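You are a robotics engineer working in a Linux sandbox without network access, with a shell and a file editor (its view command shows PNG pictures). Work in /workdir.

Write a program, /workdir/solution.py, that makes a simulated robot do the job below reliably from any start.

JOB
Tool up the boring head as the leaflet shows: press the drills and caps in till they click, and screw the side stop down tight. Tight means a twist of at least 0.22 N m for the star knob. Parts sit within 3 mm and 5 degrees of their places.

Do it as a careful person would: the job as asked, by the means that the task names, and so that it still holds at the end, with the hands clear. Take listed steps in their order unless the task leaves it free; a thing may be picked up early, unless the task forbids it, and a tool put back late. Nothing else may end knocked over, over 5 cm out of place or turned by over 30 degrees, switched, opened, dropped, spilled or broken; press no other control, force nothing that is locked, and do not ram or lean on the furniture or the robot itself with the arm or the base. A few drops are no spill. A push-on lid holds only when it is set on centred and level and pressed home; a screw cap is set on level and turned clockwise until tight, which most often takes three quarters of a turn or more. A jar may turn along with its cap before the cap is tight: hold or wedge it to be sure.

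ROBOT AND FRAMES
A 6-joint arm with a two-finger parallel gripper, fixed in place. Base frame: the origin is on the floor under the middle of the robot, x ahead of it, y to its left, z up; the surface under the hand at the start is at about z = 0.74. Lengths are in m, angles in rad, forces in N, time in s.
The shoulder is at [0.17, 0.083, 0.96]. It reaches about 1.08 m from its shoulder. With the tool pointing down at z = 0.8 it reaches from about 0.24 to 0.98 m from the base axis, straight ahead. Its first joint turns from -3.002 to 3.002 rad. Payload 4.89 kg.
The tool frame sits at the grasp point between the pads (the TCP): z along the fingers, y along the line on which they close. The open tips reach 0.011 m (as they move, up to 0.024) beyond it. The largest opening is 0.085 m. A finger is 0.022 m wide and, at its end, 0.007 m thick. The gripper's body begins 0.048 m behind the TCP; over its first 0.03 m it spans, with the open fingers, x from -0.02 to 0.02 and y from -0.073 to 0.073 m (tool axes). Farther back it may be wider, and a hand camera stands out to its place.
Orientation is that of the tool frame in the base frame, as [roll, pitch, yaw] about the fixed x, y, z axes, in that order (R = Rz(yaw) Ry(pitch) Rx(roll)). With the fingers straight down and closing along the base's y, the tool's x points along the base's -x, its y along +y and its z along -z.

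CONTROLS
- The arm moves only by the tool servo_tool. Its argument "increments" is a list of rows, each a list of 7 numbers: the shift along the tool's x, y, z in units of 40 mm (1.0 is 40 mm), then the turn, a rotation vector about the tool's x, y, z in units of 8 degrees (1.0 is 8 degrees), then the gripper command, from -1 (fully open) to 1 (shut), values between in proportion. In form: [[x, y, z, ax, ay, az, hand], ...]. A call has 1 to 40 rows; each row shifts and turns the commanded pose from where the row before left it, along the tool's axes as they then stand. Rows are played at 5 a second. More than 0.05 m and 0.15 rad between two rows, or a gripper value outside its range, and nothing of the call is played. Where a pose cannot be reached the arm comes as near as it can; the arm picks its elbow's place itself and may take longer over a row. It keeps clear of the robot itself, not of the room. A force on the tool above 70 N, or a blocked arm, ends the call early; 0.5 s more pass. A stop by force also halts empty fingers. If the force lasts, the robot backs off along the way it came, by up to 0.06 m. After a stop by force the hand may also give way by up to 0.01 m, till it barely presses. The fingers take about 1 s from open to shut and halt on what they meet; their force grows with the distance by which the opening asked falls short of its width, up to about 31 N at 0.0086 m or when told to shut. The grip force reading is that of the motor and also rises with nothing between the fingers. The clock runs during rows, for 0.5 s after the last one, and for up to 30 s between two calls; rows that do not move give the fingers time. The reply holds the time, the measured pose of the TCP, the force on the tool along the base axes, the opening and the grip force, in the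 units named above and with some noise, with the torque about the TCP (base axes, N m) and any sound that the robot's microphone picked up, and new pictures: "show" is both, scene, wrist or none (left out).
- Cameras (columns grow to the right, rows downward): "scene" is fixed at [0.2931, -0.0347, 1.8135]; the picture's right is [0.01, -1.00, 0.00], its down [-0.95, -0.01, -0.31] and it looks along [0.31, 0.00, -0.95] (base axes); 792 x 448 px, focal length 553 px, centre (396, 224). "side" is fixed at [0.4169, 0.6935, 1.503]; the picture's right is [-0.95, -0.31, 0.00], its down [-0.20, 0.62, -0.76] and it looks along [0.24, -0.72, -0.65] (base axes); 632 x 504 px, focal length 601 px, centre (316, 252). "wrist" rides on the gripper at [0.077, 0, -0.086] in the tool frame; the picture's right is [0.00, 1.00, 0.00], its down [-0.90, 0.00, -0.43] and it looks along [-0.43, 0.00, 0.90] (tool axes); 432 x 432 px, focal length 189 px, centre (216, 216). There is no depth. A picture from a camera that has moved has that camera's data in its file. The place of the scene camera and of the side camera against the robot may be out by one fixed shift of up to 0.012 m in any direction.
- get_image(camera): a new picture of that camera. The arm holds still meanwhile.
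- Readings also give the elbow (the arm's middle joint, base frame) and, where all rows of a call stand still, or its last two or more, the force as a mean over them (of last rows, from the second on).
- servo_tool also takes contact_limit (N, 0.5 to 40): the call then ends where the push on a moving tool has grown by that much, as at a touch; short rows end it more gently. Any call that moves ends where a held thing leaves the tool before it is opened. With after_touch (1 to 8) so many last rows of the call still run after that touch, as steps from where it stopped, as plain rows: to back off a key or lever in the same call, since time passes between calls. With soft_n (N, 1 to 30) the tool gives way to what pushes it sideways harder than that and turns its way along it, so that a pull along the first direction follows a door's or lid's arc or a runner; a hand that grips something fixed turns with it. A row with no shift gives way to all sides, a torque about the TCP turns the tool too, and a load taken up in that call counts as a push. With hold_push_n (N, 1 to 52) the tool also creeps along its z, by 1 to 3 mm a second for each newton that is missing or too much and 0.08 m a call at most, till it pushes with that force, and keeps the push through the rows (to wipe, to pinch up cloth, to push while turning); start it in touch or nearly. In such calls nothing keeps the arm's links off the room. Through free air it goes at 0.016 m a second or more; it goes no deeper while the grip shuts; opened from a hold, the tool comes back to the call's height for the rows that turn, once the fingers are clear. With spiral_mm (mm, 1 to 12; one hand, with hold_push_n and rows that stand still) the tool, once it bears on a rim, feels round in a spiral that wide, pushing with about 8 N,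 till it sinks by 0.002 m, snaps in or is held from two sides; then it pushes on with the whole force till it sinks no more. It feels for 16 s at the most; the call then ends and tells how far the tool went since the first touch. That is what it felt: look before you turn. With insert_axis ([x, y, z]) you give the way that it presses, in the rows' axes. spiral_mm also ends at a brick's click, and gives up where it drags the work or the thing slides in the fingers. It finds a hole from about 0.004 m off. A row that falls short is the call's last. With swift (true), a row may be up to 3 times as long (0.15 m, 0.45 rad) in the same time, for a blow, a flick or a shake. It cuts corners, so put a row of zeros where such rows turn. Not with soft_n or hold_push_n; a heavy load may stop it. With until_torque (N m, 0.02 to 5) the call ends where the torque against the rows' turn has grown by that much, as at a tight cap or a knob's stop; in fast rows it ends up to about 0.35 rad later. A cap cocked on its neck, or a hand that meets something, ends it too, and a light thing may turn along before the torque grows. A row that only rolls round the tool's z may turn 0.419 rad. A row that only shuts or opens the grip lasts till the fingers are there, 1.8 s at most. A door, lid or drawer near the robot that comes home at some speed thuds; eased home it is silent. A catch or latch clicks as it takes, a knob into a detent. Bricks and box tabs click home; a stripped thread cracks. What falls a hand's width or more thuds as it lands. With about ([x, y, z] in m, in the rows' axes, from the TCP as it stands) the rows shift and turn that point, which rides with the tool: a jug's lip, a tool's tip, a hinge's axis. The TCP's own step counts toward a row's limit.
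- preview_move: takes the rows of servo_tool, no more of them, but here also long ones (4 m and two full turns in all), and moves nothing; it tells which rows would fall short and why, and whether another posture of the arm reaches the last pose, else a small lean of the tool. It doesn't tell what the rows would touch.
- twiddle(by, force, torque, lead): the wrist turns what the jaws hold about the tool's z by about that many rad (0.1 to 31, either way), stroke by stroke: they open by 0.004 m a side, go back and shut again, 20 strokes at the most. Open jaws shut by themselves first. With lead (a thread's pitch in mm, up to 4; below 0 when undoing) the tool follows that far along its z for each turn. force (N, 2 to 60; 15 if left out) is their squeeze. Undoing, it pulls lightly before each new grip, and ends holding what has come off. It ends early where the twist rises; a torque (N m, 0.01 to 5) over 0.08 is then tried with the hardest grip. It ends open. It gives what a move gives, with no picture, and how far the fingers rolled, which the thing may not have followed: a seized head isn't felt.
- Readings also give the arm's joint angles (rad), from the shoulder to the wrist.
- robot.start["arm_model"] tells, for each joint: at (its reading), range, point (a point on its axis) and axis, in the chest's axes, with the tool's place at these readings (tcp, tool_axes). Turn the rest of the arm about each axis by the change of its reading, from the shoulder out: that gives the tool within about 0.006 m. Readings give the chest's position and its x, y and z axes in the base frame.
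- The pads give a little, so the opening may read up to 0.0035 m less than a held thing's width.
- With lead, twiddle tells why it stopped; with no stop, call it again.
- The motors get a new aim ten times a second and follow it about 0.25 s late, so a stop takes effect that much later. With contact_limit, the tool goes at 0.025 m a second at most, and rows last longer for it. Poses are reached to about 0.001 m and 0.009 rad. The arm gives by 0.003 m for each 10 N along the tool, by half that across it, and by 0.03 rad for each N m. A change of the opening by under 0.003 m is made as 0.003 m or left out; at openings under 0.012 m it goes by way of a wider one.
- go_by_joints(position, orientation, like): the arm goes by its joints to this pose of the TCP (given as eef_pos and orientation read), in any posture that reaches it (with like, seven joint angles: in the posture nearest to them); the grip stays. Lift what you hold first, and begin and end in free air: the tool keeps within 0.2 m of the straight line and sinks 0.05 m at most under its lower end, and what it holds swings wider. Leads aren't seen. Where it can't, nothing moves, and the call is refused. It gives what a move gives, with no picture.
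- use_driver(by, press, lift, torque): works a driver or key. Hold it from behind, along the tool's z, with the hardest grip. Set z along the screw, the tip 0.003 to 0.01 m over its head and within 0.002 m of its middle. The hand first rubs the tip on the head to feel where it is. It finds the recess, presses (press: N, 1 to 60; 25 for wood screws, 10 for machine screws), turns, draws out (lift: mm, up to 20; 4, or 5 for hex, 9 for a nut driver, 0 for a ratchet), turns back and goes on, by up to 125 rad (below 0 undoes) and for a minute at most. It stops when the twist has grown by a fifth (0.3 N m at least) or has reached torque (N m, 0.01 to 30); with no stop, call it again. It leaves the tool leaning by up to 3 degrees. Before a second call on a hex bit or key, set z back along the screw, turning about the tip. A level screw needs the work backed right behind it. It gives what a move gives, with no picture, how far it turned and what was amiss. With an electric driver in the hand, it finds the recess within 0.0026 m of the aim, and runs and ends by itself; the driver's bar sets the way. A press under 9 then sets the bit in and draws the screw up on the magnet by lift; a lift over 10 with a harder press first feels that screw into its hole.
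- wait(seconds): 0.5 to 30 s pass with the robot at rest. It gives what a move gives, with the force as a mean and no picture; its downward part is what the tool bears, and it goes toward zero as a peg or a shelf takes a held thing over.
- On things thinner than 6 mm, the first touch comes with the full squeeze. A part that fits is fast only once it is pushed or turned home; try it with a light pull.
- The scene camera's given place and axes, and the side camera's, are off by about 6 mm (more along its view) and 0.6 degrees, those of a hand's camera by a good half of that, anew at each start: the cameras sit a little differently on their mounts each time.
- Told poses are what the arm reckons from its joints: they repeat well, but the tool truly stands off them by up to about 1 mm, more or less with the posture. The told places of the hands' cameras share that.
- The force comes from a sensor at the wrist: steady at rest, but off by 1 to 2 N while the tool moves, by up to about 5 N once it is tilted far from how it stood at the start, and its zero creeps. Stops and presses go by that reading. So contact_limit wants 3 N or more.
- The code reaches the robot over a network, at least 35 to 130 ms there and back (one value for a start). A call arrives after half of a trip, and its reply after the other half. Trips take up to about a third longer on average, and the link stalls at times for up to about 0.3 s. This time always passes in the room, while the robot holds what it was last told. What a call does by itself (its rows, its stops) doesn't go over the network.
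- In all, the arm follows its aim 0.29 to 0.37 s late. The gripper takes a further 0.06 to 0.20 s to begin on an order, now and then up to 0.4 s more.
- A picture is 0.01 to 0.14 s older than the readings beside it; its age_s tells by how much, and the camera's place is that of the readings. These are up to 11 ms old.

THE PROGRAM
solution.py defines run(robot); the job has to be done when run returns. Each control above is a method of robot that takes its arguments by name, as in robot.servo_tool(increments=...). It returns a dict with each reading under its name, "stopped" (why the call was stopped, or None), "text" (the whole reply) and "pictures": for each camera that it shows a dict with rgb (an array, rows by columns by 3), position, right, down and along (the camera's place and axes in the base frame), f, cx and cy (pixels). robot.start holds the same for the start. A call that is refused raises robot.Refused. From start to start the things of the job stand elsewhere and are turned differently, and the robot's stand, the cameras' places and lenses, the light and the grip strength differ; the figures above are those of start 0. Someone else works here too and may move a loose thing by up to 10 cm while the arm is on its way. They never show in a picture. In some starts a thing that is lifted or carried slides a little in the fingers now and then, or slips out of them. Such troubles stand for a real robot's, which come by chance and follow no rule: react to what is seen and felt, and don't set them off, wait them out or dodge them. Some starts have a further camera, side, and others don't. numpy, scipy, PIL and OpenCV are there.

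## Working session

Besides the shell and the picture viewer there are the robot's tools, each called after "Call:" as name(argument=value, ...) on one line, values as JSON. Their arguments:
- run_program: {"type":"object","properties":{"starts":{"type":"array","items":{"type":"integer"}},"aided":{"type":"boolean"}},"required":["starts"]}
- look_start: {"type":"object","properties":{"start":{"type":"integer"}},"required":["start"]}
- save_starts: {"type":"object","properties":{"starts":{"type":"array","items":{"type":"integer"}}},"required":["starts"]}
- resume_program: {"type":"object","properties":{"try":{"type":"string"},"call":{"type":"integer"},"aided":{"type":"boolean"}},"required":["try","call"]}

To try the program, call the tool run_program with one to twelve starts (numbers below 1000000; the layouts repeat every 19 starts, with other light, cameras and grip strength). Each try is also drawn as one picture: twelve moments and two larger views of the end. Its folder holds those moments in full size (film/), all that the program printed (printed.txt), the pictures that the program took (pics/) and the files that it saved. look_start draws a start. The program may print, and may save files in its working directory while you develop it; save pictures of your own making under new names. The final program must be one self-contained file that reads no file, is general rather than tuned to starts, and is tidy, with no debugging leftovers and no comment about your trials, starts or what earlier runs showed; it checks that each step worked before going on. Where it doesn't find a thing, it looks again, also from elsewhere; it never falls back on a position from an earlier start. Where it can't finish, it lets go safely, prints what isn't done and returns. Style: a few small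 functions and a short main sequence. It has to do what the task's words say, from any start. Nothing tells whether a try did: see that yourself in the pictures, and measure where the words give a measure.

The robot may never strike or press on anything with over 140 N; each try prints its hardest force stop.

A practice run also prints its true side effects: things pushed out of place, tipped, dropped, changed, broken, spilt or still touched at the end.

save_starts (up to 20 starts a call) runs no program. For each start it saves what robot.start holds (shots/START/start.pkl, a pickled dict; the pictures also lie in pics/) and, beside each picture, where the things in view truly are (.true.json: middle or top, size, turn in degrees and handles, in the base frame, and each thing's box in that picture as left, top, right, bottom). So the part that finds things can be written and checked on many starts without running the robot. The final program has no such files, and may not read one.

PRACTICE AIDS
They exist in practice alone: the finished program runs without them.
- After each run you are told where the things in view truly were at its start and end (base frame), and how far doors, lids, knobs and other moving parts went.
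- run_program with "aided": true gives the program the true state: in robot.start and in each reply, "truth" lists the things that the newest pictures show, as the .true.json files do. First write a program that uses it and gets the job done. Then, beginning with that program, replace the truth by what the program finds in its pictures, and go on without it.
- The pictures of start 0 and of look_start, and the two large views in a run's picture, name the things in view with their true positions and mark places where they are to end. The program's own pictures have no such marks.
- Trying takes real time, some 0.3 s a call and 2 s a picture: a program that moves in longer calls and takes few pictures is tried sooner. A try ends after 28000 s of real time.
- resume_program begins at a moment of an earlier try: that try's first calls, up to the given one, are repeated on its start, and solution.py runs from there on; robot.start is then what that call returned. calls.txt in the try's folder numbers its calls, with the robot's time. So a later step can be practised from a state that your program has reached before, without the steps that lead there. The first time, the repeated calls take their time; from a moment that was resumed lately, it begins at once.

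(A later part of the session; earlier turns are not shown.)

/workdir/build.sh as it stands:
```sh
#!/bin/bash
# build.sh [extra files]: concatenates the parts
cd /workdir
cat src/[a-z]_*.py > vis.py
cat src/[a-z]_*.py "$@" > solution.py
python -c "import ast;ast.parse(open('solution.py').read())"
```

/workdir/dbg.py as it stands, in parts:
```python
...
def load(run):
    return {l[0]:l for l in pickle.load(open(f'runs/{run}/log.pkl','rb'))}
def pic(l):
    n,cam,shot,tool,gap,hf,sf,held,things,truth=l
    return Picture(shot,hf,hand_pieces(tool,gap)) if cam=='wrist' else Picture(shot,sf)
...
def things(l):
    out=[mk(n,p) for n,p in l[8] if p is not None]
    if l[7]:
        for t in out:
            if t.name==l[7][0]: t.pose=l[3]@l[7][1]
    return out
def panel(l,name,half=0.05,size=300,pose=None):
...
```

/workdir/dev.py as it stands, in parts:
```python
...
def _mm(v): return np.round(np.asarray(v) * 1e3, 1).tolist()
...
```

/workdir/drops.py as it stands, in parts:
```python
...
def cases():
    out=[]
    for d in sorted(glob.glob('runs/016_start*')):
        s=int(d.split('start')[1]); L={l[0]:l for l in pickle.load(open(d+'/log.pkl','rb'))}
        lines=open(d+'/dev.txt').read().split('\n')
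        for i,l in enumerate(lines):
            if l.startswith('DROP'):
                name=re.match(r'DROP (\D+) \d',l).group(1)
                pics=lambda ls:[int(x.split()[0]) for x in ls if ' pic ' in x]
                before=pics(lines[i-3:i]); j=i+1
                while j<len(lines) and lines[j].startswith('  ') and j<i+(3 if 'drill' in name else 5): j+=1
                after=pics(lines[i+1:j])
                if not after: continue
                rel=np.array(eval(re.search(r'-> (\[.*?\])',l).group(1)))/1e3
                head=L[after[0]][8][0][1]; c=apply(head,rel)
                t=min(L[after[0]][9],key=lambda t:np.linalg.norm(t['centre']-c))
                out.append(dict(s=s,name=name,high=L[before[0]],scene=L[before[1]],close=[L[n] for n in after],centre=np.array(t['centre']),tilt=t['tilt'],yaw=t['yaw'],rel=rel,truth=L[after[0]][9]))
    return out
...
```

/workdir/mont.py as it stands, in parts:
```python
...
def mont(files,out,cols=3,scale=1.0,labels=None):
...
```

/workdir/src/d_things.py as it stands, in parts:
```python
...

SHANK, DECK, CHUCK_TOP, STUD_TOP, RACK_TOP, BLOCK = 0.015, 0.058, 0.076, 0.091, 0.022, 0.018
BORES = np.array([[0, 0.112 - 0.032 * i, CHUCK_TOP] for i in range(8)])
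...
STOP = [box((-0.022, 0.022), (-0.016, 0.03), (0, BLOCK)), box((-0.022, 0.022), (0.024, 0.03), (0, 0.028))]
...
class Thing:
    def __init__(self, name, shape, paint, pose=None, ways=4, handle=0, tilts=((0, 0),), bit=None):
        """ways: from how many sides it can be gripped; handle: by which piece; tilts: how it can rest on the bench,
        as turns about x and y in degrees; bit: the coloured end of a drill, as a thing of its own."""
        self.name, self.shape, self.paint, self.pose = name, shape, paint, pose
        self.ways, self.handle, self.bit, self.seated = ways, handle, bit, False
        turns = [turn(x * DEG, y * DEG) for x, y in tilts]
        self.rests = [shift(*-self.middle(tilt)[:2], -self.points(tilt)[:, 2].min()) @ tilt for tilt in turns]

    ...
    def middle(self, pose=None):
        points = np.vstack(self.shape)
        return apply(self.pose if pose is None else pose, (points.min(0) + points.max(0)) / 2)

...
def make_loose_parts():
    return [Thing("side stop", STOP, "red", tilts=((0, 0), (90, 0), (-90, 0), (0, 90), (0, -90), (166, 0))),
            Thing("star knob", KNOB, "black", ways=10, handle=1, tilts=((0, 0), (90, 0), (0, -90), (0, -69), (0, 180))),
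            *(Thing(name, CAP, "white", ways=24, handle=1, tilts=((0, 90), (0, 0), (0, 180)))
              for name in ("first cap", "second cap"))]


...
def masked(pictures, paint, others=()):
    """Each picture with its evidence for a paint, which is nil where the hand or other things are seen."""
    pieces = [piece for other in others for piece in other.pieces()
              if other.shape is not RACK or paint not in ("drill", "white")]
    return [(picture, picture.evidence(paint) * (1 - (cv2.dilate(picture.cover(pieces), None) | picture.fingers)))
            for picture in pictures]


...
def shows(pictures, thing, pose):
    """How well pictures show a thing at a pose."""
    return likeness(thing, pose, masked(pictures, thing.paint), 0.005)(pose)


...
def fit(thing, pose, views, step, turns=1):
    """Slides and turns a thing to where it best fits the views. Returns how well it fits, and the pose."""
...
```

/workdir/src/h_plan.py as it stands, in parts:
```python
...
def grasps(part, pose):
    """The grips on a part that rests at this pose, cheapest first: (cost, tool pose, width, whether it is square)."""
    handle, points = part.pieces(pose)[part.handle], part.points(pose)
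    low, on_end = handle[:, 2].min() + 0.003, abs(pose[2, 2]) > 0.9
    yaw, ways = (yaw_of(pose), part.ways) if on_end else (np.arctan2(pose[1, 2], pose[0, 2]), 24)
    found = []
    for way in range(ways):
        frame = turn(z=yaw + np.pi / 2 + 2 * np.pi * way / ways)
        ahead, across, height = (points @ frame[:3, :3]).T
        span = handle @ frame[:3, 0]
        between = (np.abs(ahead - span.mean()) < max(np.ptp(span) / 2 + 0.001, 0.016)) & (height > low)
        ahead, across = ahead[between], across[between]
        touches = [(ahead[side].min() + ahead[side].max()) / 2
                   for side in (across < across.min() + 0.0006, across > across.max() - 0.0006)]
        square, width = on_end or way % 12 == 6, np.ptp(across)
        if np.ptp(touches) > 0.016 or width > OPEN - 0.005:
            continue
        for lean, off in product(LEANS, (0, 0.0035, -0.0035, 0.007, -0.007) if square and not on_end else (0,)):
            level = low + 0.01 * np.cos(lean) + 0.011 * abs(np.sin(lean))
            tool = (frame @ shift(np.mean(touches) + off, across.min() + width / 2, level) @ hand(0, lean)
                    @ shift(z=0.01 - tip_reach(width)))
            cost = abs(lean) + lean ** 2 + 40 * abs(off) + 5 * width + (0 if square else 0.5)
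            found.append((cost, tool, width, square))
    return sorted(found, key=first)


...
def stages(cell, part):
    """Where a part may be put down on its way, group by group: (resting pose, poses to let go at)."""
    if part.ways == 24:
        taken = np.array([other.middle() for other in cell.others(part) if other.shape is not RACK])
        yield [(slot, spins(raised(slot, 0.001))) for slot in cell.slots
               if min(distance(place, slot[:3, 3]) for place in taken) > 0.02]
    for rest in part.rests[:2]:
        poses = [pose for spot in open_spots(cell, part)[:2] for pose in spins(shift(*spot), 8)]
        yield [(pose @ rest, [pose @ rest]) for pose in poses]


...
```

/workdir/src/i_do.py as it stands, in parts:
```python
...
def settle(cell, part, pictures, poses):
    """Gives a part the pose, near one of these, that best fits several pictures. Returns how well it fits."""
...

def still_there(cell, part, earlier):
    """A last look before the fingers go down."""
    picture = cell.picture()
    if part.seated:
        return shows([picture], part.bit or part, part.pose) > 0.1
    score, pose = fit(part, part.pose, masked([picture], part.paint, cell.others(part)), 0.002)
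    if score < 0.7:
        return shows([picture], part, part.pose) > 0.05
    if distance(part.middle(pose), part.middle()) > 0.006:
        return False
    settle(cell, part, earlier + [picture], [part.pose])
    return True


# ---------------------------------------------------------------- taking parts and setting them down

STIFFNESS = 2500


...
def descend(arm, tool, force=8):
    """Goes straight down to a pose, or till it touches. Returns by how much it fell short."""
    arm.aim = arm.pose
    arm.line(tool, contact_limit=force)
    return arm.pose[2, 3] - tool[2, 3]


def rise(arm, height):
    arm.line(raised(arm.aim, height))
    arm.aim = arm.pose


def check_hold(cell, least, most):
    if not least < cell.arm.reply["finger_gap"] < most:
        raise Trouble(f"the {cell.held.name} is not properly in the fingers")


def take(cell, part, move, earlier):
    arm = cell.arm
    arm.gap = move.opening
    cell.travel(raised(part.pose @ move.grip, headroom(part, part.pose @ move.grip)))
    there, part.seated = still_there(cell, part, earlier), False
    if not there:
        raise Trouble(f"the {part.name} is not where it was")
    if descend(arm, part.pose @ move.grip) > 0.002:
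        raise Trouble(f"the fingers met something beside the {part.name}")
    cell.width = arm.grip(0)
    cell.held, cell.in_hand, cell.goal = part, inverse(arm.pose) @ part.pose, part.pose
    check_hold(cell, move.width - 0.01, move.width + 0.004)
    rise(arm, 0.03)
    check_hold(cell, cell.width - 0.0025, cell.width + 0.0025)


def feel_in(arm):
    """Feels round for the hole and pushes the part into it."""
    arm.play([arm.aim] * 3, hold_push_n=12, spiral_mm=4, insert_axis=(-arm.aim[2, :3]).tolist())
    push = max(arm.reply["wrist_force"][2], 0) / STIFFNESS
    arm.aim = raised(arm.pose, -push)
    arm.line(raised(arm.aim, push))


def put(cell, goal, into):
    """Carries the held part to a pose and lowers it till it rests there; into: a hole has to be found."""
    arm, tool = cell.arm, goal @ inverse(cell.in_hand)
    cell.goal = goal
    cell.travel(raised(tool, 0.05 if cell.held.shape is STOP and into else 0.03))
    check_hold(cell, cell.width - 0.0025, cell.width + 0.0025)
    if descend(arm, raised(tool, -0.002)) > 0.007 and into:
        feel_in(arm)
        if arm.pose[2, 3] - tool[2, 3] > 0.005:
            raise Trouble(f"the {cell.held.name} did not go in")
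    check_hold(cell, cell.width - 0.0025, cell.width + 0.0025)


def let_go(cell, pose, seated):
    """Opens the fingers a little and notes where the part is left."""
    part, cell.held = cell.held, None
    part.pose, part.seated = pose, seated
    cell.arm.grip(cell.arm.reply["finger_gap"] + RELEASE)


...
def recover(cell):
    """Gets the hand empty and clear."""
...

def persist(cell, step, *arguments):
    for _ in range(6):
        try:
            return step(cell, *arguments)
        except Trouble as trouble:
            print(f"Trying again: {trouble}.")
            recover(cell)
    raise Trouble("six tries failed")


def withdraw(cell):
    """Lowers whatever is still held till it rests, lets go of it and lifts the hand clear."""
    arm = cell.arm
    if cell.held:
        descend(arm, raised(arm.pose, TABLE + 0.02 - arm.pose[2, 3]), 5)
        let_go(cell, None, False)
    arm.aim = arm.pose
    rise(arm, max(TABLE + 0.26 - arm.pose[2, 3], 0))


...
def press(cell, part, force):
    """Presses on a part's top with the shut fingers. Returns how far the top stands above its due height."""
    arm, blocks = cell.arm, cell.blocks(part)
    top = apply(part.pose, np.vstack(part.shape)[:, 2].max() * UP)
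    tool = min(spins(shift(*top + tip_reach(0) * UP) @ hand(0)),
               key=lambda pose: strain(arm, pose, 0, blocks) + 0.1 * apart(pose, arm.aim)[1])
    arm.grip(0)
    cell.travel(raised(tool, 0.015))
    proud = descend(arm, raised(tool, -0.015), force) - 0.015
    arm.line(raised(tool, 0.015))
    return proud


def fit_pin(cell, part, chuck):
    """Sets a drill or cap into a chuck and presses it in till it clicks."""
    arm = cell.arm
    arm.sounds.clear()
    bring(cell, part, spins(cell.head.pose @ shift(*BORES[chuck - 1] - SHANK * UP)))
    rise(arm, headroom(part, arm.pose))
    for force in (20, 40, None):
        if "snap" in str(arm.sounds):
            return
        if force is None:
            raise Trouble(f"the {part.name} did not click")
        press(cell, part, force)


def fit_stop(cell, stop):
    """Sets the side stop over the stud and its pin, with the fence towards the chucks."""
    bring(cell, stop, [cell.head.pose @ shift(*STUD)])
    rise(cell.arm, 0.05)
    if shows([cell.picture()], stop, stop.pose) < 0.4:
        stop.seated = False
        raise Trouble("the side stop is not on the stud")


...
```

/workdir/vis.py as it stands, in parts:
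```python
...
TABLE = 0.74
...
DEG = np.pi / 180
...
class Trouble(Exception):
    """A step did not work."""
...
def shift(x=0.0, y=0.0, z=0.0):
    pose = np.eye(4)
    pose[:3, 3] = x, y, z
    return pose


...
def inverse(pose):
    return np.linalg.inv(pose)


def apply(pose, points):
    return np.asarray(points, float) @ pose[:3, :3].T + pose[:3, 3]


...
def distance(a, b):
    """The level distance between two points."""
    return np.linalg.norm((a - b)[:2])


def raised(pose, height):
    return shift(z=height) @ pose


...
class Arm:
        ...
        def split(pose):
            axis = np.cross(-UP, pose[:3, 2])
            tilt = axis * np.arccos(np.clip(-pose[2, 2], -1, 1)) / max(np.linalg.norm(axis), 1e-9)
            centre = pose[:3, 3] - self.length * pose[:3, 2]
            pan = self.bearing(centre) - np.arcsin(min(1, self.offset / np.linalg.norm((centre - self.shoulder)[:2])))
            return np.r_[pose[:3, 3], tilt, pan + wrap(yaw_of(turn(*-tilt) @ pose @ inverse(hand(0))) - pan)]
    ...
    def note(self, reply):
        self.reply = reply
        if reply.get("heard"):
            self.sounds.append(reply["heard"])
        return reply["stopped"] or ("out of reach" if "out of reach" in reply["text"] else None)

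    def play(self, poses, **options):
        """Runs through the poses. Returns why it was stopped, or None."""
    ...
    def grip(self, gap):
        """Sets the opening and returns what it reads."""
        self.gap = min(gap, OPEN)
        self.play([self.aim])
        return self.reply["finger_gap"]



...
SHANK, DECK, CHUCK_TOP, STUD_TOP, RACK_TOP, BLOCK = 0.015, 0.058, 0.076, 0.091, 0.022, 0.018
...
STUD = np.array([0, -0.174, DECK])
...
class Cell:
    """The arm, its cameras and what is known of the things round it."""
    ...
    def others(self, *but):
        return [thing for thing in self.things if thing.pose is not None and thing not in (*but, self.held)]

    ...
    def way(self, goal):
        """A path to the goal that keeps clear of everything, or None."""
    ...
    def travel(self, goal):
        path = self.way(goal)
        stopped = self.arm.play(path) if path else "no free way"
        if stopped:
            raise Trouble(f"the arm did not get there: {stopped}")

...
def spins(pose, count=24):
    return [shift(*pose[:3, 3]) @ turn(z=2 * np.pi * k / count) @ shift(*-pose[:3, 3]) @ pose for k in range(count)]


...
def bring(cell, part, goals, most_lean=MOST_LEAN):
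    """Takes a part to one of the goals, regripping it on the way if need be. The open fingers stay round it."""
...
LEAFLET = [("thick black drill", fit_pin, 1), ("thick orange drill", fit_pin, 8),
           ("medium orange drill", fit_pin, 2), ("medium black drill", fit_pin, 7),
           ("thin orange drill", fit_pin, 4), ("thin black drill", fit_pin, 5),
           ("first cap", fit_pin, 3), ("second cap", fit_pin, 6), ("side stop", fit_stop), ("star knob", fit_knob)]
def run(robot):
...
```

View /workdir/v/a.png

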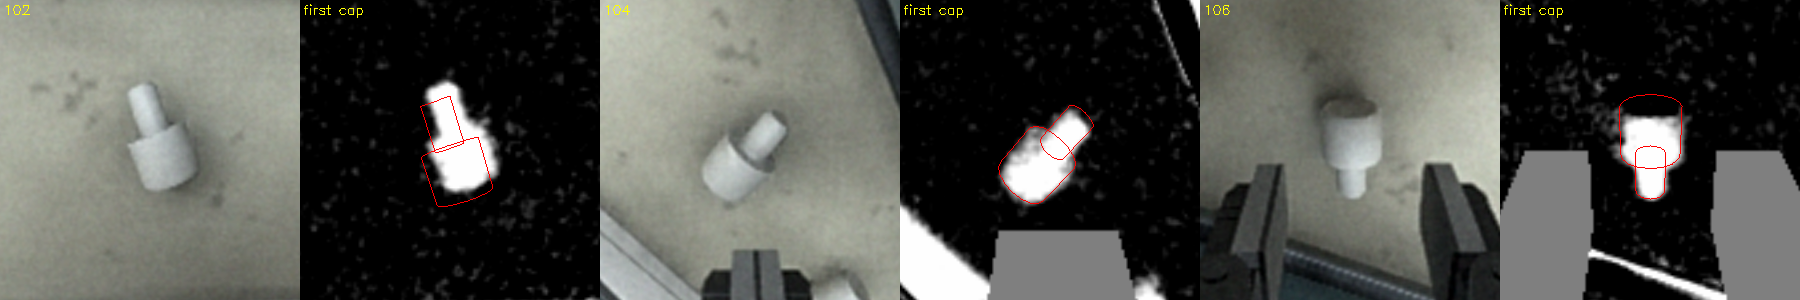

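```bash
cd /workdir && python - <<'EOF'
p='src/i_do.py'; s=open(p).read()
a=s.index('def still_there('); b=s.index('# ---------------------------------------------------------------- taking parts')
s=s[:a]+'''def still_there(cell, part, earlier):
    """A last look before the fingers go down."""
    picture = cell.picture()
    if part.seated:
        return shows([picture], part.bit or part, part.pose) > 0.1
    here = shows([picture], part, part.pose)
    best, pose = fit(part, part.pose, masked([picture], part.paint, cell.others(part)), 0.002)
    if here < 0.05 or best > max(here + 0.25, 0.7) and distance(part.middle(pose), part.middle()) > 0.006:
        return False
    if here > 0.7:
        settle(cell, part, earlier + [picture], [part.pose])
    return True


'''+s[b:]
a=s.index('def put('); b=s.index('def let_go(')
s=s[:a]+'''def put(cell, goal, into):
    """Carries the held part to a pose and lowers it till it rests there; into: a hole has to be found."""
    arm, part, tool = cell.arm, cell.held, goal @ inverse(cell.in_hand)
    cell.goal = goal
    cell.travel(raised(tool, 0.05 if part.shape is STOP and into else 0.03))
    for tries_left in range(3, -1, -1):
        check_hold(cell)
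        if descend(arm, raised(tool, -0.002)) < (0.011 if part.pin else 0.0075) or not into:
            return check_hold(cell)
        if tries_left:
            feel_in(arm)
    raise Trouble(f"the {part.name} did not go in")


'''+s[b:]
s=s.replace('''def check_hold(cell, least, most):
    if not least < cell.arm.reply["finger_gap"] < most:
        raise Trouble(f"the {cell.held.name} is not properly in the fingers")
''','''def check_hold(cell):
    if abs(cell.arm.reply["finger_gap"] - cell.width) > 0.0025:
        raise Trouble(f"the {cell.held.name} has slipped")
''')
s=s.replace('''    check_hold(cell, move.width - 0.01, move.width + 0.004)
    rise(arm, 0.03)
    check_hold(cell, cell.width - 0.0025, cell.width + 0.0025)
''','''    if not move.width - 0.008 < cell.width < move.width + 0.004:
        raise Trouble(f"the {part.name} is not properly in the fingers")
    rise(arm, 0.03)
    check_hold(cell)
''')
s=s.replace('''def persist(cell, step, *arguments):
    for _ in range(6):
        try:
            return step(cell, *arguments)
        except Trouble as trouble:
            print(f"Trying again: {trouble}.")
            recover(cell)
    raise Trouble("six tries failed")
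''','''def persist(cell, step, *arguments):
    for attempt in range(TRIES):
        try:
            if attempt:
                recover(cell)
            return step(cell, *arguments)
        except Trouble as trouble:
            print(f"Try {attempt + 1}: {trouble}.")
    raise Trouble(f"{TRIES} tries failed")
''')
s=s.replace('STIFFNESS = 2500\n','STIFFNESS, TRIES = 2500, 9\n')
s=s.replace('''    if cell.held:
        descend(arm, raised(arm.pose, TABLE''','''    if cell.held and arm.reply["finger_gap"] > 0.003:
        descend(arm, raised(arm.pose, TABLE''')
s=s.replace('''    proud = descend(arm, raised(tool, -0.015), force) - 0.015
''','''    descend(arm, raised(tool, -0.005 - force / 1300), force)
    proud = arm.pose[2, 3] - tool[2, 3]
''')
s=s.replace('''    for force in (20, 40, None):
        if "snap" in str(arm.sounds):
            return
        if force is None:
            raise Trouble(f"the {part.name} did not click")
        press(cell, part, force)
''','''    for force in (25, 40):
        if "snap" in str(arm.sounds) or abs(press(cell, part, force)) > 0.006:
            break
    if "snap" not in str(arm.sounds):
        raise Trouble(f"the {part.name} did not click")
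''')
s=s.replace('''    if shows([cell.picture()], stop, stop.pose) < 0.4:
        stop.seated = False
        raise Trouble("the side stop is not on the stud")
''','''    pictures = [cell.picture()]
    if shows(pictures, stop, stop.pose) < max(0.4, shows(pictures, stop, raised(stop.pose, 0.009))):
        raise Trouble("the side stop is not down on the head")
''')
open(p,'w').write(s)
p='src/h_plan.py'; s=open(p).read()
s=s.replace('if part.ways == 24:','if part.pin:')
s=s.replace('cost = abs(lean) + lean ** 2 + 40 * abs(off) + 5 * width + (0 if square else 0.5)','cost = abs(lean) + lean ** 2 + 40 * abs(off) + 5 * width + (0 if square else 0.5 + 60 * np.ptp(touches))')
open(p,'w').write(s)
p='src/d_things.py'; s=open(p).read()
s=s.replace('''        self.ways, self.handle, self.bit, self.seated = ways, handle, bit, False
''','''        self.ways, self.handle, self.bit = ways, handle, bit
        self.pin, self.seated = ways == ROUND, False
''').replace('ways=24','ways=ROUND').replace('''SHANK, DECK, CHUCK_TOP''','''ROUND = 24
SHANK, DECK, CHUCK_TOP''',1)
open(p,'w').write(s)
EOF
./build.sh dev.py; python - <<'EOF'
import sys; sys.argv=['x']
from dbg import *
import re,glob
for d in sorted(glob.glob('runs/017_start*')):
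    L=load(d[5:]); T=open(d+'/dev.txt').read()
    i=T.find('> bring star knob')
    if i<0: continue
    n=int(re.findall(r'  (\d+) pic wrist',T[:i])[-1]); l=L[n]; st=next(t for t in things(l) if t.name=='side stop'); p=[pic(l)]
    print(d,[round(shows(p,st,raised(st.pose,h)),2) for h in (0,0.003,0.009)],[round(shows(p,st,raised(st.pose,h-0.009)),2) for h in (0,)])
    print('   ',re.findall(r'< press (\S+)',T)[-1], [ (m[0],m[1]) for m in re.findall(r'twidd.*?p=(\[.*?\]).*?F=(\[.*?\])',T)][-1], re.findall(r'fingers rolled: ([\d.]+)',T))
EOF
```

```text
runs/017_start1 [0.88, 0.85, 0.75] [0.5]
    -0.0012 ('[0.8753, -0.1452, 0.8632]', '[-1, -1, 0]') ['16.581', '15.708', '5.288']
runs/017_start11 [0.88, 0.86, 0.74] [0.49]
    -0.0015 ('[0.7751, -0.1461, 0.8629]', '[1, 0, 1]') ['16.755', '15.708', '5.288']
runs/017_start13 [0.88, 0.86, 0.75] [0.57]
    -0.0005 ('[0.7745, -0.0463, 0.8633]', '[0, 0, 0]') ['17.628', '15.708', '4.363']
runs/017_start16 [0.87, 0.85, 0.74] [0.6]
    -0.0009 ('[0.8757, -0.0942, 0.8626]', '[0, 1, 0]') ['18.326', '15.708', '3.508']
runs/017_start3 [0.87, 0.84, 0.7] [0.58]
    -0.0003 ('[0.8752, -0.0478, 0.8669]', '[-1, 0, 1]') ['16.581', '15.708', '5.288']
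runs/017_start6 [0.89, 0.86, 0.71] [0.56]
    -0.0004 ('[0.8256, -0.1455, 0.8627]', '[0, 1, 0]') ['16.755', '15.708', '5.306']
runs/017_start9 [0.9, 0.87, 0.74] [0.53]
    -0.0007 ('[0.9246, -0.1962, 0.8642]', '[-1, 0, 0]') ['16.581', '15.708', '5.306']
```

```bash
cd /workdir && cat > stress.py <<'EOF'

# ================= stress (practice only) =================
_DROPS = {"side stop": 2, "star knob": 2}
_KEEP = ("side stop", "star knob")
LEAFLET[:] = [j for j in LEAFLET if j[0] in _KEEP]
_travel = Cell.travel
_rng = None
def _travel2(self, goal):
    global _rng
    if _rng is None: _rng = np.random.default_rng(int(abs(self.head.pose[:2, 3].sum()) * 1e7) % 100000 if self.head.pose is not None else 0)
    if self.held and _DROPS.get(self.held.name, 0) > 0 and _rng.random() < 0.8:
        path = self.way(goal)
        if path and len(path) > 3:
            _DROPS[self.held.name] -= 1
            k = int(_rng.integers(1, len(path) + 1)); arm = self.arm
            if not arm.play(path[:max(k - 3, 0)] or [arm.aim]):
                rows = []; aim = arm.aim
                for i, pose in enumerate(path[max(k - 3, 0):k + 1]):
                    step, aim = inverse(aim) @ pose, pose
                    rows.append(np.r_[step[:3, 3] / 0.04, Rotation.from_matrix(step[:3, :3]).as_rotvec() / (8 * DEG), 1 if i < 1 else -1].tolist())
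                arm.note(self.robot.servo_tool(increments=rows)); arm.aim = arm.pose; arm.grip(0)
            rel = apply(inverse(self.head.pose), arm.pose[:3, 3])
            raise Trouble(f"DROP {self.held.name} at {_mm(rel)}")
    return _travel(self, goal)
Cell.travel = _travel2
def _fit_knob(cell, knob):
    bring(cell, knob, spins(cell.head.pose @ shift(*STUD[:2], STUD_TOP - 0.0075)), most_lean=DEG)
LEAFLET[:] = [(j[0], _fit_knob) if j[0] == "star knob" else j for j in LEAFLET]
EOF
./build.sh dev.py stress.py
```

```text
(no output)
```

Call:
run_program(starts=[2,4,5,7,8,10,12,14,15,17], aided=true)

```text
start 2: the program ran to its end; ended at 217 s after 90 calls; force stops 0; side effects: none; picture: runs/018_start2/film.png
truly, at the start (base frame, m): side stop middle [0.646, 0.045, 0.754], turned -37.0 degrees; thick black drill middle [0.9, 0.294, 0.786], turned -90.0 degrees; medium orange drill middle [0.9, -0.252, 0.786], turned -90.0 degrees; blanking cap middle [0.783, 0.297, 0.75], turned 87.0 degrees; thin orange drill middle [0.9, 0.252, 0.786], turned -90.0 degrees; thin black drill middle [0.9, -0.336, 0.786], turned -90.0 degrees; blanking cap middle [0.819, -0.5, 0.75], turned -3.0 degrees; medium black drill middle [0.9, 0.378, 0.786], turned -90.0 degrees; thick orange drill middle [0.9, -0.294, 0.786], turned -90.0 degrees; star knob middle [0.99, -0.286, 0.756], turned 169.0 degrees
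truly, at the end (base frame, m): side stop middle [0.875, -0.139, 0.812], turned -90.0 degrees; thick black drill middle [0.9, 0.294, 0.786], turned -90.0 degrees; medium orange drill middle [0.9, -0.252, 0.786], turned -90.0 degrees; blanking cap middle [0.783, 0.297, 0.75], turned 87.0 degrees; thin orange drill middle [0.9, 0.252, 0.786], turned -90.0 degrees; thin black drill middle [0.9, -0.336, 0.786], turned -90.0 degrees; blanking cap middle [0.819, -0.5, 0.75], turned -3.0 degrees; medium black drill middle [0.9, 0.378, 0.786], turned -90.0 degrees; thick orange drill middle [0.9, -0.294, 0.786], turned -90.0 degrees; star knob middle [0.912, -0.203, 0.76], turned 152.0 degrees; leaflet middle [1.156, -0.189, 0.873], turned -91.0 degrees
Try 1: DROP star knob at [32.8, -284.0, 175.5].
Try 2: there is no way to grip the star knob.
Try 3: there is no way to grip the star knob.
Try 4: there is no way to grip the star knob.
Try 5: there is no way to grip the star knob.
Try 6: there is no way to grip the star knob.
Try 7: there is no way to grip the star knob.
Try 8: there is no way to grip the star knob.
Try 9: there is no way to grip the star knob.
Stopped: 9 tries failed. Not fitted: star knob.

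start 4: the program ran to its end; ended at 232 s after 105 calls; force stops 0; side effects: none; picture: runs/018_start4/film.png
truly, at the start (base frame, m): side stop middle [0.868, -0.005, 0.754], turned -17.0 degrees; thick black drill middle [0.8, 0.294, 0.786], turned -90.0 degrees; medium orange drill middle [0.8, -0.252, 0.786], turned -90.0 degrees; blanking cap middle [0.884, 0.231, 0.75], turned -141.0 degrees; thin orange drill middle [0.8, 0.252, 0.786], turned -90.0 degrees; thin black drill middle [0.8, -0.336, 0.786], turned -90.0 degrees; blanking cap middle [0.675, -0.175, 0.75], turned 55.0 degrees; medium black drill middle [0.8, 0.378, 0.786], turned -90.0 degrees; thick orange drill middle [0.8, -0.294, 0.786], turned -90.0 degrees; star knob middle [0.892, -0.205, 0.756], turned 93.0 degrees
truly, at the end (base frame, m): side stop middle [0.775, -0.139, 0.812], turned -90.0 degrees; thick black drill middle [0.8, 0.294, 0.786], turned -90.0 degrees; medium orange drill middle [0.8, -0.252, 0.786], turned -90.0 degrees; blanking cap middle [0.884, 0.231, 0.75], turned -141.0 degrees; thin orange drill middle [0.8, 0.252, 0.786], turned -90.0 degrees; thin black drill middle [0.8, -0.336, 0.786], turned -90.0 degrees; blanking cap middle [0.656, -0.187, 0.75], turned 180.0 degrees; medium black drill middle [0.8, 0.378, 0.786], turned -90.0 degrees; thick orange drill middle [0.8, -0.294, 0.786], turned -90.0 degrees; star knob middle [0.775, -0.145, 0.839], turned 162.0 degrees; leaflet middle [1.066, -0.209, 0.873], turned -94.0 degrees
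Try 1: DROP star knob at [-110.2, -174.2, 117.4].
Try 2: DROP star knob at [-110.3, -173.3, 135.5].
The head is tooled up.

start 5: the program ran to its end; ended at 193 s after 79 calls; force stops 0; side effects: none; picture: runs/018_start5/film.png
truly, at the start (base frame, m): side stop middle [0.676, -0.017, 0.754], turned -79.0 degrees; thick black drill middle [0.8, 0.294, 0.786], turned -90.0 degrees; medium orange drill middle [0.8, -0.252, 0.786], turned -90.0 degrees; blanking cap middle [0.694, 0.277, 0.75], turned 128.0 degrees; thin orange drill middle [0.8, 0.252, 0.786], turned -90.0 degrees; thin black drill middle [0.8, -0.336, 0.786], turned -90.0 degrees; blanking cap middle [0.67, -0.339, 0.75], turned -178.0 degrees; medium black drill middle [0.8, 0.378, 0.786], turned -90.0 degrees; thick orange drill middle [0.8, -0.294, 0.786], turned -90.0 degrees; star knob middle [0.627, -0.253, 0.756], turned -158.0 degrees
truly, at the end (base frame, m): side stop middle [0.775, -0.139, 0.812], turned -90.0 degrees; thick black drill middle [0.8, 0.294, 0.786], turned -90.0 degrees; medium orange drill middle [0.8, -0.252, 0.786], turned -90.0 degrees; blanking cap middle [0.694, 0.277, 0.75], turned 128.0 degrees; thin orange drill middle [0.8, 0.252, 0.786], turned -90.0 degrees; thin black drill middle [0.8, -0.336, 0.786], turned -90.0 degrees; blanking cap middle [0.67, -0.339, 0.75], turned -178.0 degrees; medium black drill middle [0.8, 0.378, 0.786], turned -90.0 degrees; thick orange drill middle [0.8, -0.294, 0.786], turned -90.0 degrees; star knob middle [0.774, -0.145, 0.839], turned -126.0 degrees; leaflet middle [1.028, -0.226, 0.873], turned -86.0 degrees
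Try 1: DROP side stop at [-73.5, -164.3, 134.0].
Try 2: DROP side stop at [-109.7, -171.0, 53.8].
The head is tooled up.

start 7: the program ran to its end; ended at 395 s after 166 calls; force stops 0; side effects: bh tool6 on the floor; picture: runs/018_start7/film.png
truly, at the start (base frame, m): side stop middle [0.743, 0.364, 0.754], turned -179.0 degrees; thick black drill middle [0.9, 0.394, 0.786], turned -90.0 degrees; medium orange drill middle [0.9, -0.152, 0.786], turned -90.0 degrees; blanking cap middle [0.784, 0.033, 0.75], turned -160.0 degrees; thin orange drill middle [0.9, 0.352, 0.786], turned -90.0 degrees; thin black drill middle [0.9, -0.236, 0.786], turned -90.0 degrees; blanking cap middle [0.771, -0.04, 0.75], turned -113.0 degrees; medium black drill middle [0.9, 0.478, 0.786], turned -90.0 degrees; thick orange drill middle [0.9, -0.194, 0.786], turned -90.0 degrees; star knob middle [0.995, 0.054, 0.756], turned 13.0 degrees
truly, at the end (base frame, m): side stop middle [0.875, -0.039, 0.812], turned -90.0 degrees; thick black drill middle [0.9, 0.394, 0.786], turned -90.0 degrees; medium orange drill middle [0.9, -0.152, 0.786], turned -90.0 degrees; blanking cap middle [0.784, 0.033, 0.75], turned -160.0 degrees; thin orange drill middle [0.9, 0.352, 0.786], turned -90.0 degrees; thin black drill middle [0.9, -0.236, 0.786], turned -90.0 degrees; blanking cap middle [0.286, 0.969, 0.01], turned 13.0 degrees; medium black drill middle [0.9, 0.478, 0.786], turned -90.0 degrees; thick orange drill middle [0.9, -0.194, 0.786], turned -90.0 degrees; star knob middle [0.874, -0.046, 0.839], turned -111.0 degrees; leaflet middle [1.185, -0.05, 0.873], turned -88.0 degrees
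Try 1: DROP side stop at [-39.0, -166.2, 133.3].
Try 2: DROP side stop at [1.0, -171.8, 136.0].
Try 3: the side stop did not go in.
Try 1: DROP star knob at [-173.1, 208.8, 104.6].
Try 2: DROP star knob at [-171.7, 234.1, 58.3].
The head is tooled up.

start 8: the program ran to its end; ended at 302 s after 128 calls; force stops 0; side effects: none; picture: runs/018_start8/film.png
truly, at the start (base frame, m): side stop middle [0.667, 0.27, 0.754], turned 78.0 degrees; thick black drill middle [0.8, 0.344, 0.786], turned -90.0 degrees; medium orange drill middle [0.8, -0.202, 0.786], turned -90.0 degrees; blanking cap middle [0.7, 0.104, 0.75], turned -8.0 degrees; thin orange drill middle [0.8, 0.302, 0.786], turned -90.0 degrees; thin black drill middle [0.8, -0.286, 0.786], turned -90.0 degrees; blanking cap middle [0.694, -0.163, 0.75], turned 119.0 degrees; medium black drill middle [0.8, 0.428, 0.786], turned -90.0 degrees; thick orange drill middle [0.8, -0.244, 0.786], turned -90.0 degrees; star knob middle [0.843, -0.024, 0.756], turned 17.0 degrees
truly, at the end (base frame, m): side stop middle [0.775, -0.089, 0.812], turned -90.0 degrees; thick black drill middle [0.8, 0.344, 0.786], turned -90.0 degrees; medium orange drill middle [0.8, -0.202, 0.786], turned -90.0 degrees; blanking cap middle [0.7, 0.104, 0.75], turned -8.0 degrees; thin orange drill middle [0.8, 0.302, 0.786], turned -90.0 degrees; thin black drill middle [0.8, -0.286, 0.786], turned -90.0 degrees; blanking cap middle [0.694, -0.163, 0.75], turned 119.0 degrees; medium black drill middle [0.8, 0.428, 0.786], turned -90.0 degrees; thick orange drill middle [0.8, -0.244, 0.786], turned -90.0 degrees; star knob middle [0.867, 0.055, 0.754], turned 119.0 degrees; leaflet middle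 [1.01, -0.119, 0.873], turned -87.0 degrees; set-up card middle [1.074, 0.321, 0.829], turned -84.0 degrees
Try 1: DROP side stop at [-138.9, -168.3, 111.1].
Try 2: DROP side stop at [-91.7, -167.2, 132.0].
Try 1: DROP star knob at [12.2, -160.5, 149.8].
Try 2: there is no way to grip the star knob.
Try 3: there is no way to grip the star knob.
Try 4: there is no way to grip the star knob.
Try 5: there is no way to grip the star knob.
Try 6: there is no way to grip the star knob.
Try 7: there is no way to grip the star knob.
Try 8: there is no way to grip the star knob.
Try 9: there is no way to grip the star knob.
Stopped: 9 tries failed. Not fitted: star knob.

start 10: the program ran to its end; ended at 248 s after 96 calls; force stops 0; side effects: none; picture: runs/018_start10/film.png
truly, at the start (base frame, m): side stop middle [0.801, 0.415, 0.754], turned -15.0 degrees; thick black drill middle [0.8, 0.244, 0.786], turned -90.0 degrees; medium orange drill middle [0.8, -0.302, 0.786], turned -90.0 degrees; blanking cap middle [0.878, -0.066, 0.75], turned -153.0 degrees; thin orange drill middle [0.8, 0.202, 0.786], turned -90.0 degrees; thin black drill middle [0.8, -0.386, 0.786], turned -90.0 degrees; blanking cap middle [0.604, -0.148, 0.75], turned 138.0 degrees; medium black drill middle [0.8, 0.328, 0.786], turned -90.0 degrees; thick orange drill middle [0.8, -0.344, 0.786], turned -90.0 degrees; star knob middle [0.824, -0.533, 0.756], turned -20.0 degrees
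truly, at the end (base frame, m): side stop middle [0.775, -0.189, 0.812], turned -90.0 degrees; thick black drill middle [0.8, 0.244, 0.786], turned -90.0 degrees; medium orange drill middle [0.8, -0.302, 0.786], turned -90.0 degrees; blanking cap middle [0.878, -0.066, 0.75], turned -153.0 degrees; thin orange drill middle [0.8, 0.202, 0.786], turned -90.0 degrees; thin black drill middle [0.8, -0.386, 0.786], turned -90.0 degrees; blanking cap middle [0.604, -0.148, 0.75], turned 138.0 degrees; medium black drill middle [0.8, 0.328, 0.786], turned -90.0 degrees; thick orange drill middle [0.8, -0.344, 0.786], turned -90.0 degrees; star knob middle [0.782, -0.19, 0.84], turned -104.0 degrees; leaflet middle [1.046, -0.268, 0.873], turned -98.0 degrees
Try 1: DROP star knob at [-167.0, 72.4, 68.3].
Try 2: DROP star knob at [-153.2, 43.0, 61.5].
The head is tooled up.

start 12: the program ran to its end; ended at 161 s after 65 calls; force stops 0; side effects: none; picture: runs/018_start12/film.png
truly, at the start (base frame, m): side stop middle [0.614, 0.448, 0.754], turned 95.0 degrees; thick black drill middle [0.85, 0.394, 0.786], turned -90.0 degrees; medium orange drill middle [0.85, -0.152, 0.786], turned -90.0 degrees; blanking cap middle [0.935, 0.38, 0.75], turned 42.0 degrees; thin orange drill middle [0.85, 0.352, 0.786], turned -90.0 degrees; thin black drill middle [0.85, -0.236, 0.786], turned -90.0 degrees; blanking cap middle [0.741, 0.021, 0.75], turned 127.0 degrees; medium black drill middle [0.85, 0.478, 0.786], turned -90.0 degrees; thick orange drill middle [0.85, -0.194, 0.786], turned -90.0 degrees; star knob middle [0.716, 0.125, 0.756], turned 172.0 degrees
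truly, at the end (base frame, m): side stop middle [0.825, -0.039, 0.812], turned -90.0 degrees; thick black drill middle [0.85, 0.394, 0.786], turned -90.0 degrees; medium orange drill middle [0.85, -0.152, 0.786], turned -90.0 degrees; blanking cap middle [0.935, 0.38, 0.75], turned 42.0 degrees; thin orange drill middle [0.85, 0.352, 0.786], turned -90.0 degrees; thin black drill middle [0.85, -0.236, 0.786], turned -90.0 degrees; blanking cap middle [0.741, 0.021, 0.75], turned 127.0 degrees; medium black drill middle [0.85, 0.478, 0.786], turned -90.0 degrees; thick orange drill middle [0.85, -0.194, 0.786], turned -90.0 degrees; star knob middle [0.826, -0.047, 0.839], turned 66.0 degrees; leaflet middle [1.018, -0.18, 0.873], turned -96.0 degrees
Try 1: DROP side stop at [-22.5, -167.5, 131.0].
The head is tooled up.

start 14: the program ran to its end; ended at 346 s after 166 calls; force stops 0; side effects: none; picture: runs/018_start14/film.png
truly, at the start (base frame, m): side stop middle [0.834, 0.135, 0.754], turned 170.0 degrees; thick black drill middle [0.75, 0.394, 0.786], turned -90.0 degrees; medium orange drill middle [0.75, -0.152, 0.786], turned -90.0 degrees; blanking cap middle [0.855, 0.365, 0.75], turned -39.0 degrees; thin orange drill middle [0.75, 0.352, 0.786], turned -90.0 degrees; thin black drill middle [0.75, -0.236, 0.786], turned -90.0 degrees; blanking cap middle [0.826, -0.186, 0.75], turned -14.0 degrees; medium black drill middle [0.75, 0.478, 0.786], turned -90.0 degrees; thick orange drill middle [0.75, -0.194, 0.786], turned -90.0 degrees; star knob middle [0.669, 0.142, 0.756], turned 47.0 degrees
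truly, at the end (base frame, m): side stop middle [0.725, -0.039, 0.812], turned -90.0 degrees; thick black drill middle [0.75, 0.394, 0.786], turned -90.0 degrees; medium orange drill middle [0.75, -0.152, 0.786], turned -90.0 degrees; blanking cap middle [0.855, 0.365, 0.75], turned -39.0 degrees; thin orange drill middle [0.75, 0.352, 0.786], turned -90.0 degrees; thin black drill middle [0.75, -0.236, 0.786], turned -90.0 degrees; blanking cap middle [0.826, -0.186, 0.75], turned -14.0 degrees; medium black drill middle [0.75, 0.478, 0.786], turned -90.0 degrees; thick orange drill middle [0.75, -0.194, 0.786], turned -90.0 degrees; star knob middle [0.724, -0.047, 0.839], turned -55.0 degrees; leaflet middle [1.017, -0.048, 0.873], turned -90.0 degrees
Try 1: the side stop is not properly in the fingers.
Try 2: DROP side stop at [47.5, -119.5, 130.4].
Try 3: DROP side stop at [75.9, -95.0, 90.4].
Try 4: the arm did not get there: stopped in row 5: the held thing left the tool; the commanded pose is now the measured one.
Try 1: DROP star knob at [-110.5, -59.5, 67.5].
Try 2: DROP star knob at [-170.3, -186.4, 58.5].
The head is tooled up.

start 15: the program ran to its end; ended at 215 s after 87 calls; force stops 0; side effects: none; picture: runs/018_start15/film.png
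truly, at the start (base frame, m): side stop middle [0.419, 0.804, 0.754], turned -4.0 degrees; thick black drill middle [0.429, 0.632, 0.786], turned -45.0 degrees; medium orange drill middle [0.815, 0.246, 0.786], turned -45.0 degrees; blanking cap middle [0.562, 0.641, 0.75], turned 43.0 degrees; thin orange drill middle [0.458, 0.602, 0.786], turned -45.0 degrees; thin black drill middle [0.874, 0.187, 0.786], turned -45.0 degrees; blanking cap middle [0.628, 0.263, 0.75], turned 12.0 degrees; medium black drill middle [0.369, 0.692, 0.786], turned -45.0 degrees; thick orange drill middle [0.844, 0.216, 0.786], turned -45.0 degrees; star knob middle [0.584, 0.354, 0.756], turned 96.0 degrees
truly, at the end (base frame, m): side stop middle [0.651, 0.485, 0.763], turned -109.0 degrees; thick black drill middle [0.429, 0.632, 0.786], turned -45.0 degrees; medium orange drill middle [0.815, 0.246, 0.786], turned -45.0 degrees; blanking cap middle [0.562, 0.641, 0.75], turned 43.0 degrees; thin orange drill middle [0.458, 0.602, 0.786], turned -45.0 degrees; thin black drill middle [0.874, 0.187, 0.786], turned -45.0 degrees; blanking cap middle [0.628, 0.263, 0.75], turned 12.0 degrees; medium black drill middle [0.369, 0.692, 0.786], turned -45.0 degrees; thick orange drill middle [0.844, 0.216, 0.786], turned -45.0 degrees; star knob middle [0.584, 0.354, 0.756], turned 96.0 degrees; leaflet middle [0.888, 0.39, 0.873], turned -49.0 degrees; set-up card middle [0.666, 0.788, 0.829], turned -32.0 degrees
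Try 1: DROP side stop at [72.1, 123.2, 111.5].
Try 2: DROP side stop at [19.4, -93.8, 129.4].
Try 3: there is no way to grip the side stop.
Try 4: there is no way to grip the side stop.
Try 5: there is no way to grip the side stop.
Try 6: there is no way to grip the side stop.
Try 7: there is no way to grip the side stop.
Try 8: there is no way to grip the side stop.
Try 9: there is no way to grip the side stop.
Stopped: 9 tries failed. Not fitted: side stop, star knob.

start 17: the program ran to its end; ended at 253 s after 96 calls; force stops 0; side effects: none; picture: runs/018_start17/film.png
truly, at the start (base frame, m): side stop middle [0.739, 0.398, 0.754], turned 125.0 degrees; thick black drill middle [0.9, 0.344, 0.786], turned -90.0 degrees; medium orange drill middle [0.9, -0.202, 0.786], turned -90.0 degrees; blanking cap middle [0.967, 0.245, 0.75], turned -169.0 degrees; thin orange drill middle [0.9, 0.302, 0.786], turned -90.0 degrees; thin black drill middle [0.9, -0.286, 0.786], turned -90.0 degrees; blanking cap middle [0.77, -0.249, 0.75], turned -98.0 degrees; medium black drill middle [0.9, 0.428, 0.786], turned -90.0 degrees; thick orange drill middle [0.9, -0.244, 0.786], turned -90.0 degrees; star knob middle [0.97, -0.352, 0.756], turned -56.0 degrees
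truly, at the end (base frame, m): side stop middle [0.875, -0.089, 0.812], turned -90.0 degrees; thick black drill middle [0.9, 0.344, 0.786], turned -90.0 degrees; medium orange drill middle [0.9, -0.202, 0.786], turned -90.0 degrees; blanking cap middle [0.967, 0.245, 0.75], turned -169.0 degrees; thin orange drill middle [0.9, 0.302, 0.786], turned -90.0 degrees; thin black drill middle [0.9, -0.286, 0.786], turned -90.0 degrees; blanking cap middle [0.77, -0.249, 0.75], turned -98.0 degrees; medium black drill middle [0.9, 0.428, 0.786], turned -90.0 degrees; thick orange drill middle [0.9, -0.244, 0.786], turned -90.0 degrees; star knob middle [0.876, -0.097, 0.839], turned 36.0 degrees; leaflet middle [1.16, -0.147, 0.873], turned -94.0 degrees
Try 1: DROP star knob at [-143.3, -57.8, 115.3].
Try 2: DROP star knob at [-178.3, 139.9, 75.7].
The head is tooled up.
```

```bash
cd /workdir && cat > last.py <<'EOF'
# last.py RUN:name[:n] ... shows the last (or n-th) wrist pictures with the fitted outline
from dbg import *
ims=[];lab=[]
for a in sys.argv[1:]:
    run,name,*ns=a.split(':'); L=load(run)
    W=[n for n in L if L[n][1]=='wrist']
    for n in ([int(x) for x in ns] or W[-2:]):
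        ims+=panel(L[n],name,half=0.08); lab+=[f'{run[-7:]} {n}',name]
        t=[t for t in L[n][9] if t['name'][-3:]==name[-3:]]; H=L[n][8][0][1]
        th=next(t for t in things(L[n]) if t.name==name)
        print(run,n,[(np.round(apply(inverse(H),x['centre'])*1e3).tolist(),x['tilt']) for x in t if distance(np.array(x['centre']),th.middle())<0.05],np.round(apply(inverse(H),th.middle())*1e3),round(np.arccos(th.pose[2,2])/DEG))
mont.mont(ims,'v/a.png',4,1.0,lab)
EOF
python last.py "018_start2:star knob" "018_start8:star knob" "018_start15:side stop"
```

```text
018_start2 87 [([38.0, -231.0, 19.0], 164)] [  39. -230.   19.] 163
018_start2 89 [([38.0, -231.0, 19.0], 164)] [  37. -229.   15.] 0
018_start8 125 [([93.0, -22.0, 13.0], 69)] [ 90. -23.  14.] 69
018_start8 127 [([93.0, -22.0, 13.0], 69)] [ 89. -23.  17.] 90
018_start15 84 [([79.0, 4.0, 21.0], 90)] [79.  5. 21.] 90
018_start15 86 [([79.0, 4.0, 21.0], 90)] [79.  5. 21.] 90
```

View /workdir/v/a.png

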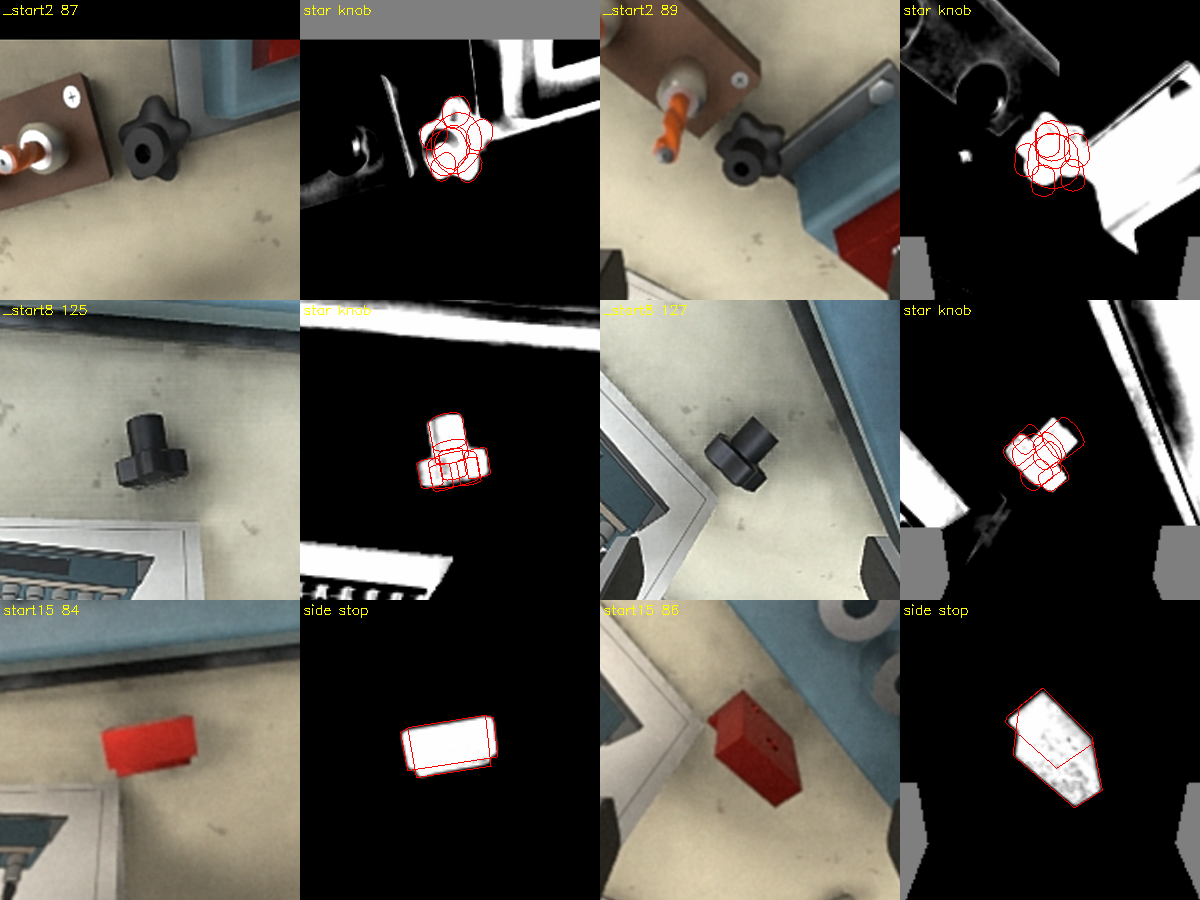

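```bash
cd /workdir && python - <<'EOF'
import sys
from dbg import *
L=load('018_start7'); last=None
for n,l in L.items():
    c=[np.round(t['centre'],3).tolist() for t in l[9] if 'cap' in t['name']]
    if c!=last and len(c): print(n,c); last=c
EOF
grep -n "DROP\|^Try" runs/018_start7/dev.txt | grep -v TROUBLE; tail -22 runs/018_start10/dev.txt | cut -c1-200
```

```text
2 [[0.784, 0.033, 0.75], [0.771, -0.04, 0.75]]
36 [[0.784, 0.033, 0.75], [0.286, 0.969, 0.01]]
60:Try 1: DROP side stop at [-39.0, -166.2, 133.3].
94:Try 2: DROP side stop at [1.0, -171.8, 136.0].
140:Try 3: the side stop did not go in.
207:Try 1: DROP star knob at [-173.1, 208.8, 104.6].
241:Try 2: DROP star knob at [-171.7, 234.1, 58.3].
> settle star knob
< settle 0.8911 (array([0.6059, 0.0461, 0.756 ]), 0)
< locate  (array([0.6059, 0.0461, 0.756 ]), 0)
> next_move star knob
< last=True leans 0 0 width 36.3 open 52.3 goal [ 0.776  -0.1963  0.8251] cpu 0.0
> take star knob
  88 servo n=12  t=229 p=[0.6068, 0.0486, 0.8189] err=[0.1, 0.1, 0.2] a=0.004 gap=52.4 F=[0, 0, 0]  
> still_there star knob
  89 pic wrist
> settle star knob
< settle 0.8914 (array([0.6061, 0.0461, 0.756 ]), 0)
< still_there 1.0 (array([0.6061, 0.0461, 0.756 ]), 0)
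  90 servo n=2 {'contact_limit': 8} t=232 p=[0.6068, 0.0485, 0.7791] err=[-0.1, -0.0, 0.4] a=0.006 gap=52.4 F=[0, 0, 0]  
  91 servo n=1  t=234 p=[0.6068, 0.0485, 0.7791] err=[-0.1, -0.0, 0.4] a=0.006 gap=36.0 F=[0, 0, 1]  
  92 servo n=1  t=235 p=[0.6065, 0.0487, 0.8089] err=[-0.4, 0.2, 0.2] a=0.006 gap=36.0 F=[0, 0, 0]   T:inhand err tool[-0.2, -0.3, -0.2] tilt 0 yaw 36.0
  93 servo n=35  t=242 p=[0.7776, -0.1969, 0.894] err=[0.5, 0.1, -0.2] a=0.004 gap=36.0 F=[-1, 0, 0]   T:inhand err tool[-0.3, -0.1, -0.1] tilt 0 yaw -93.0
  94 servo n=1 {'contact_limit': 8} t=245 p=[0.7769, -0.1971, 0.8691] err=[-0.2, -0.1, 6.9] a=0.004 gap=36.0 F=[1, 0, 1] row 1: TOUCH  T:inhand err tool[-0.3, -0.5, -0.0] tilt 0 yaw -93.0
> let_go 
  95 servo n=1  t=246 p=[0.7769, -0.1971, 0.8691] err=[0.0, 0.0, 0.0] a=0.000 gap=43.9 F=[0, 0, 0]  
The head is tooled up.
> withdraw 
  96 servo n=4  t=248 p=[0.7776, -0.1972, 0.9992] err=[0.7, -0.1, -0.8] a=0.005 gap=43.9 F=[0, 0, 0]  
```

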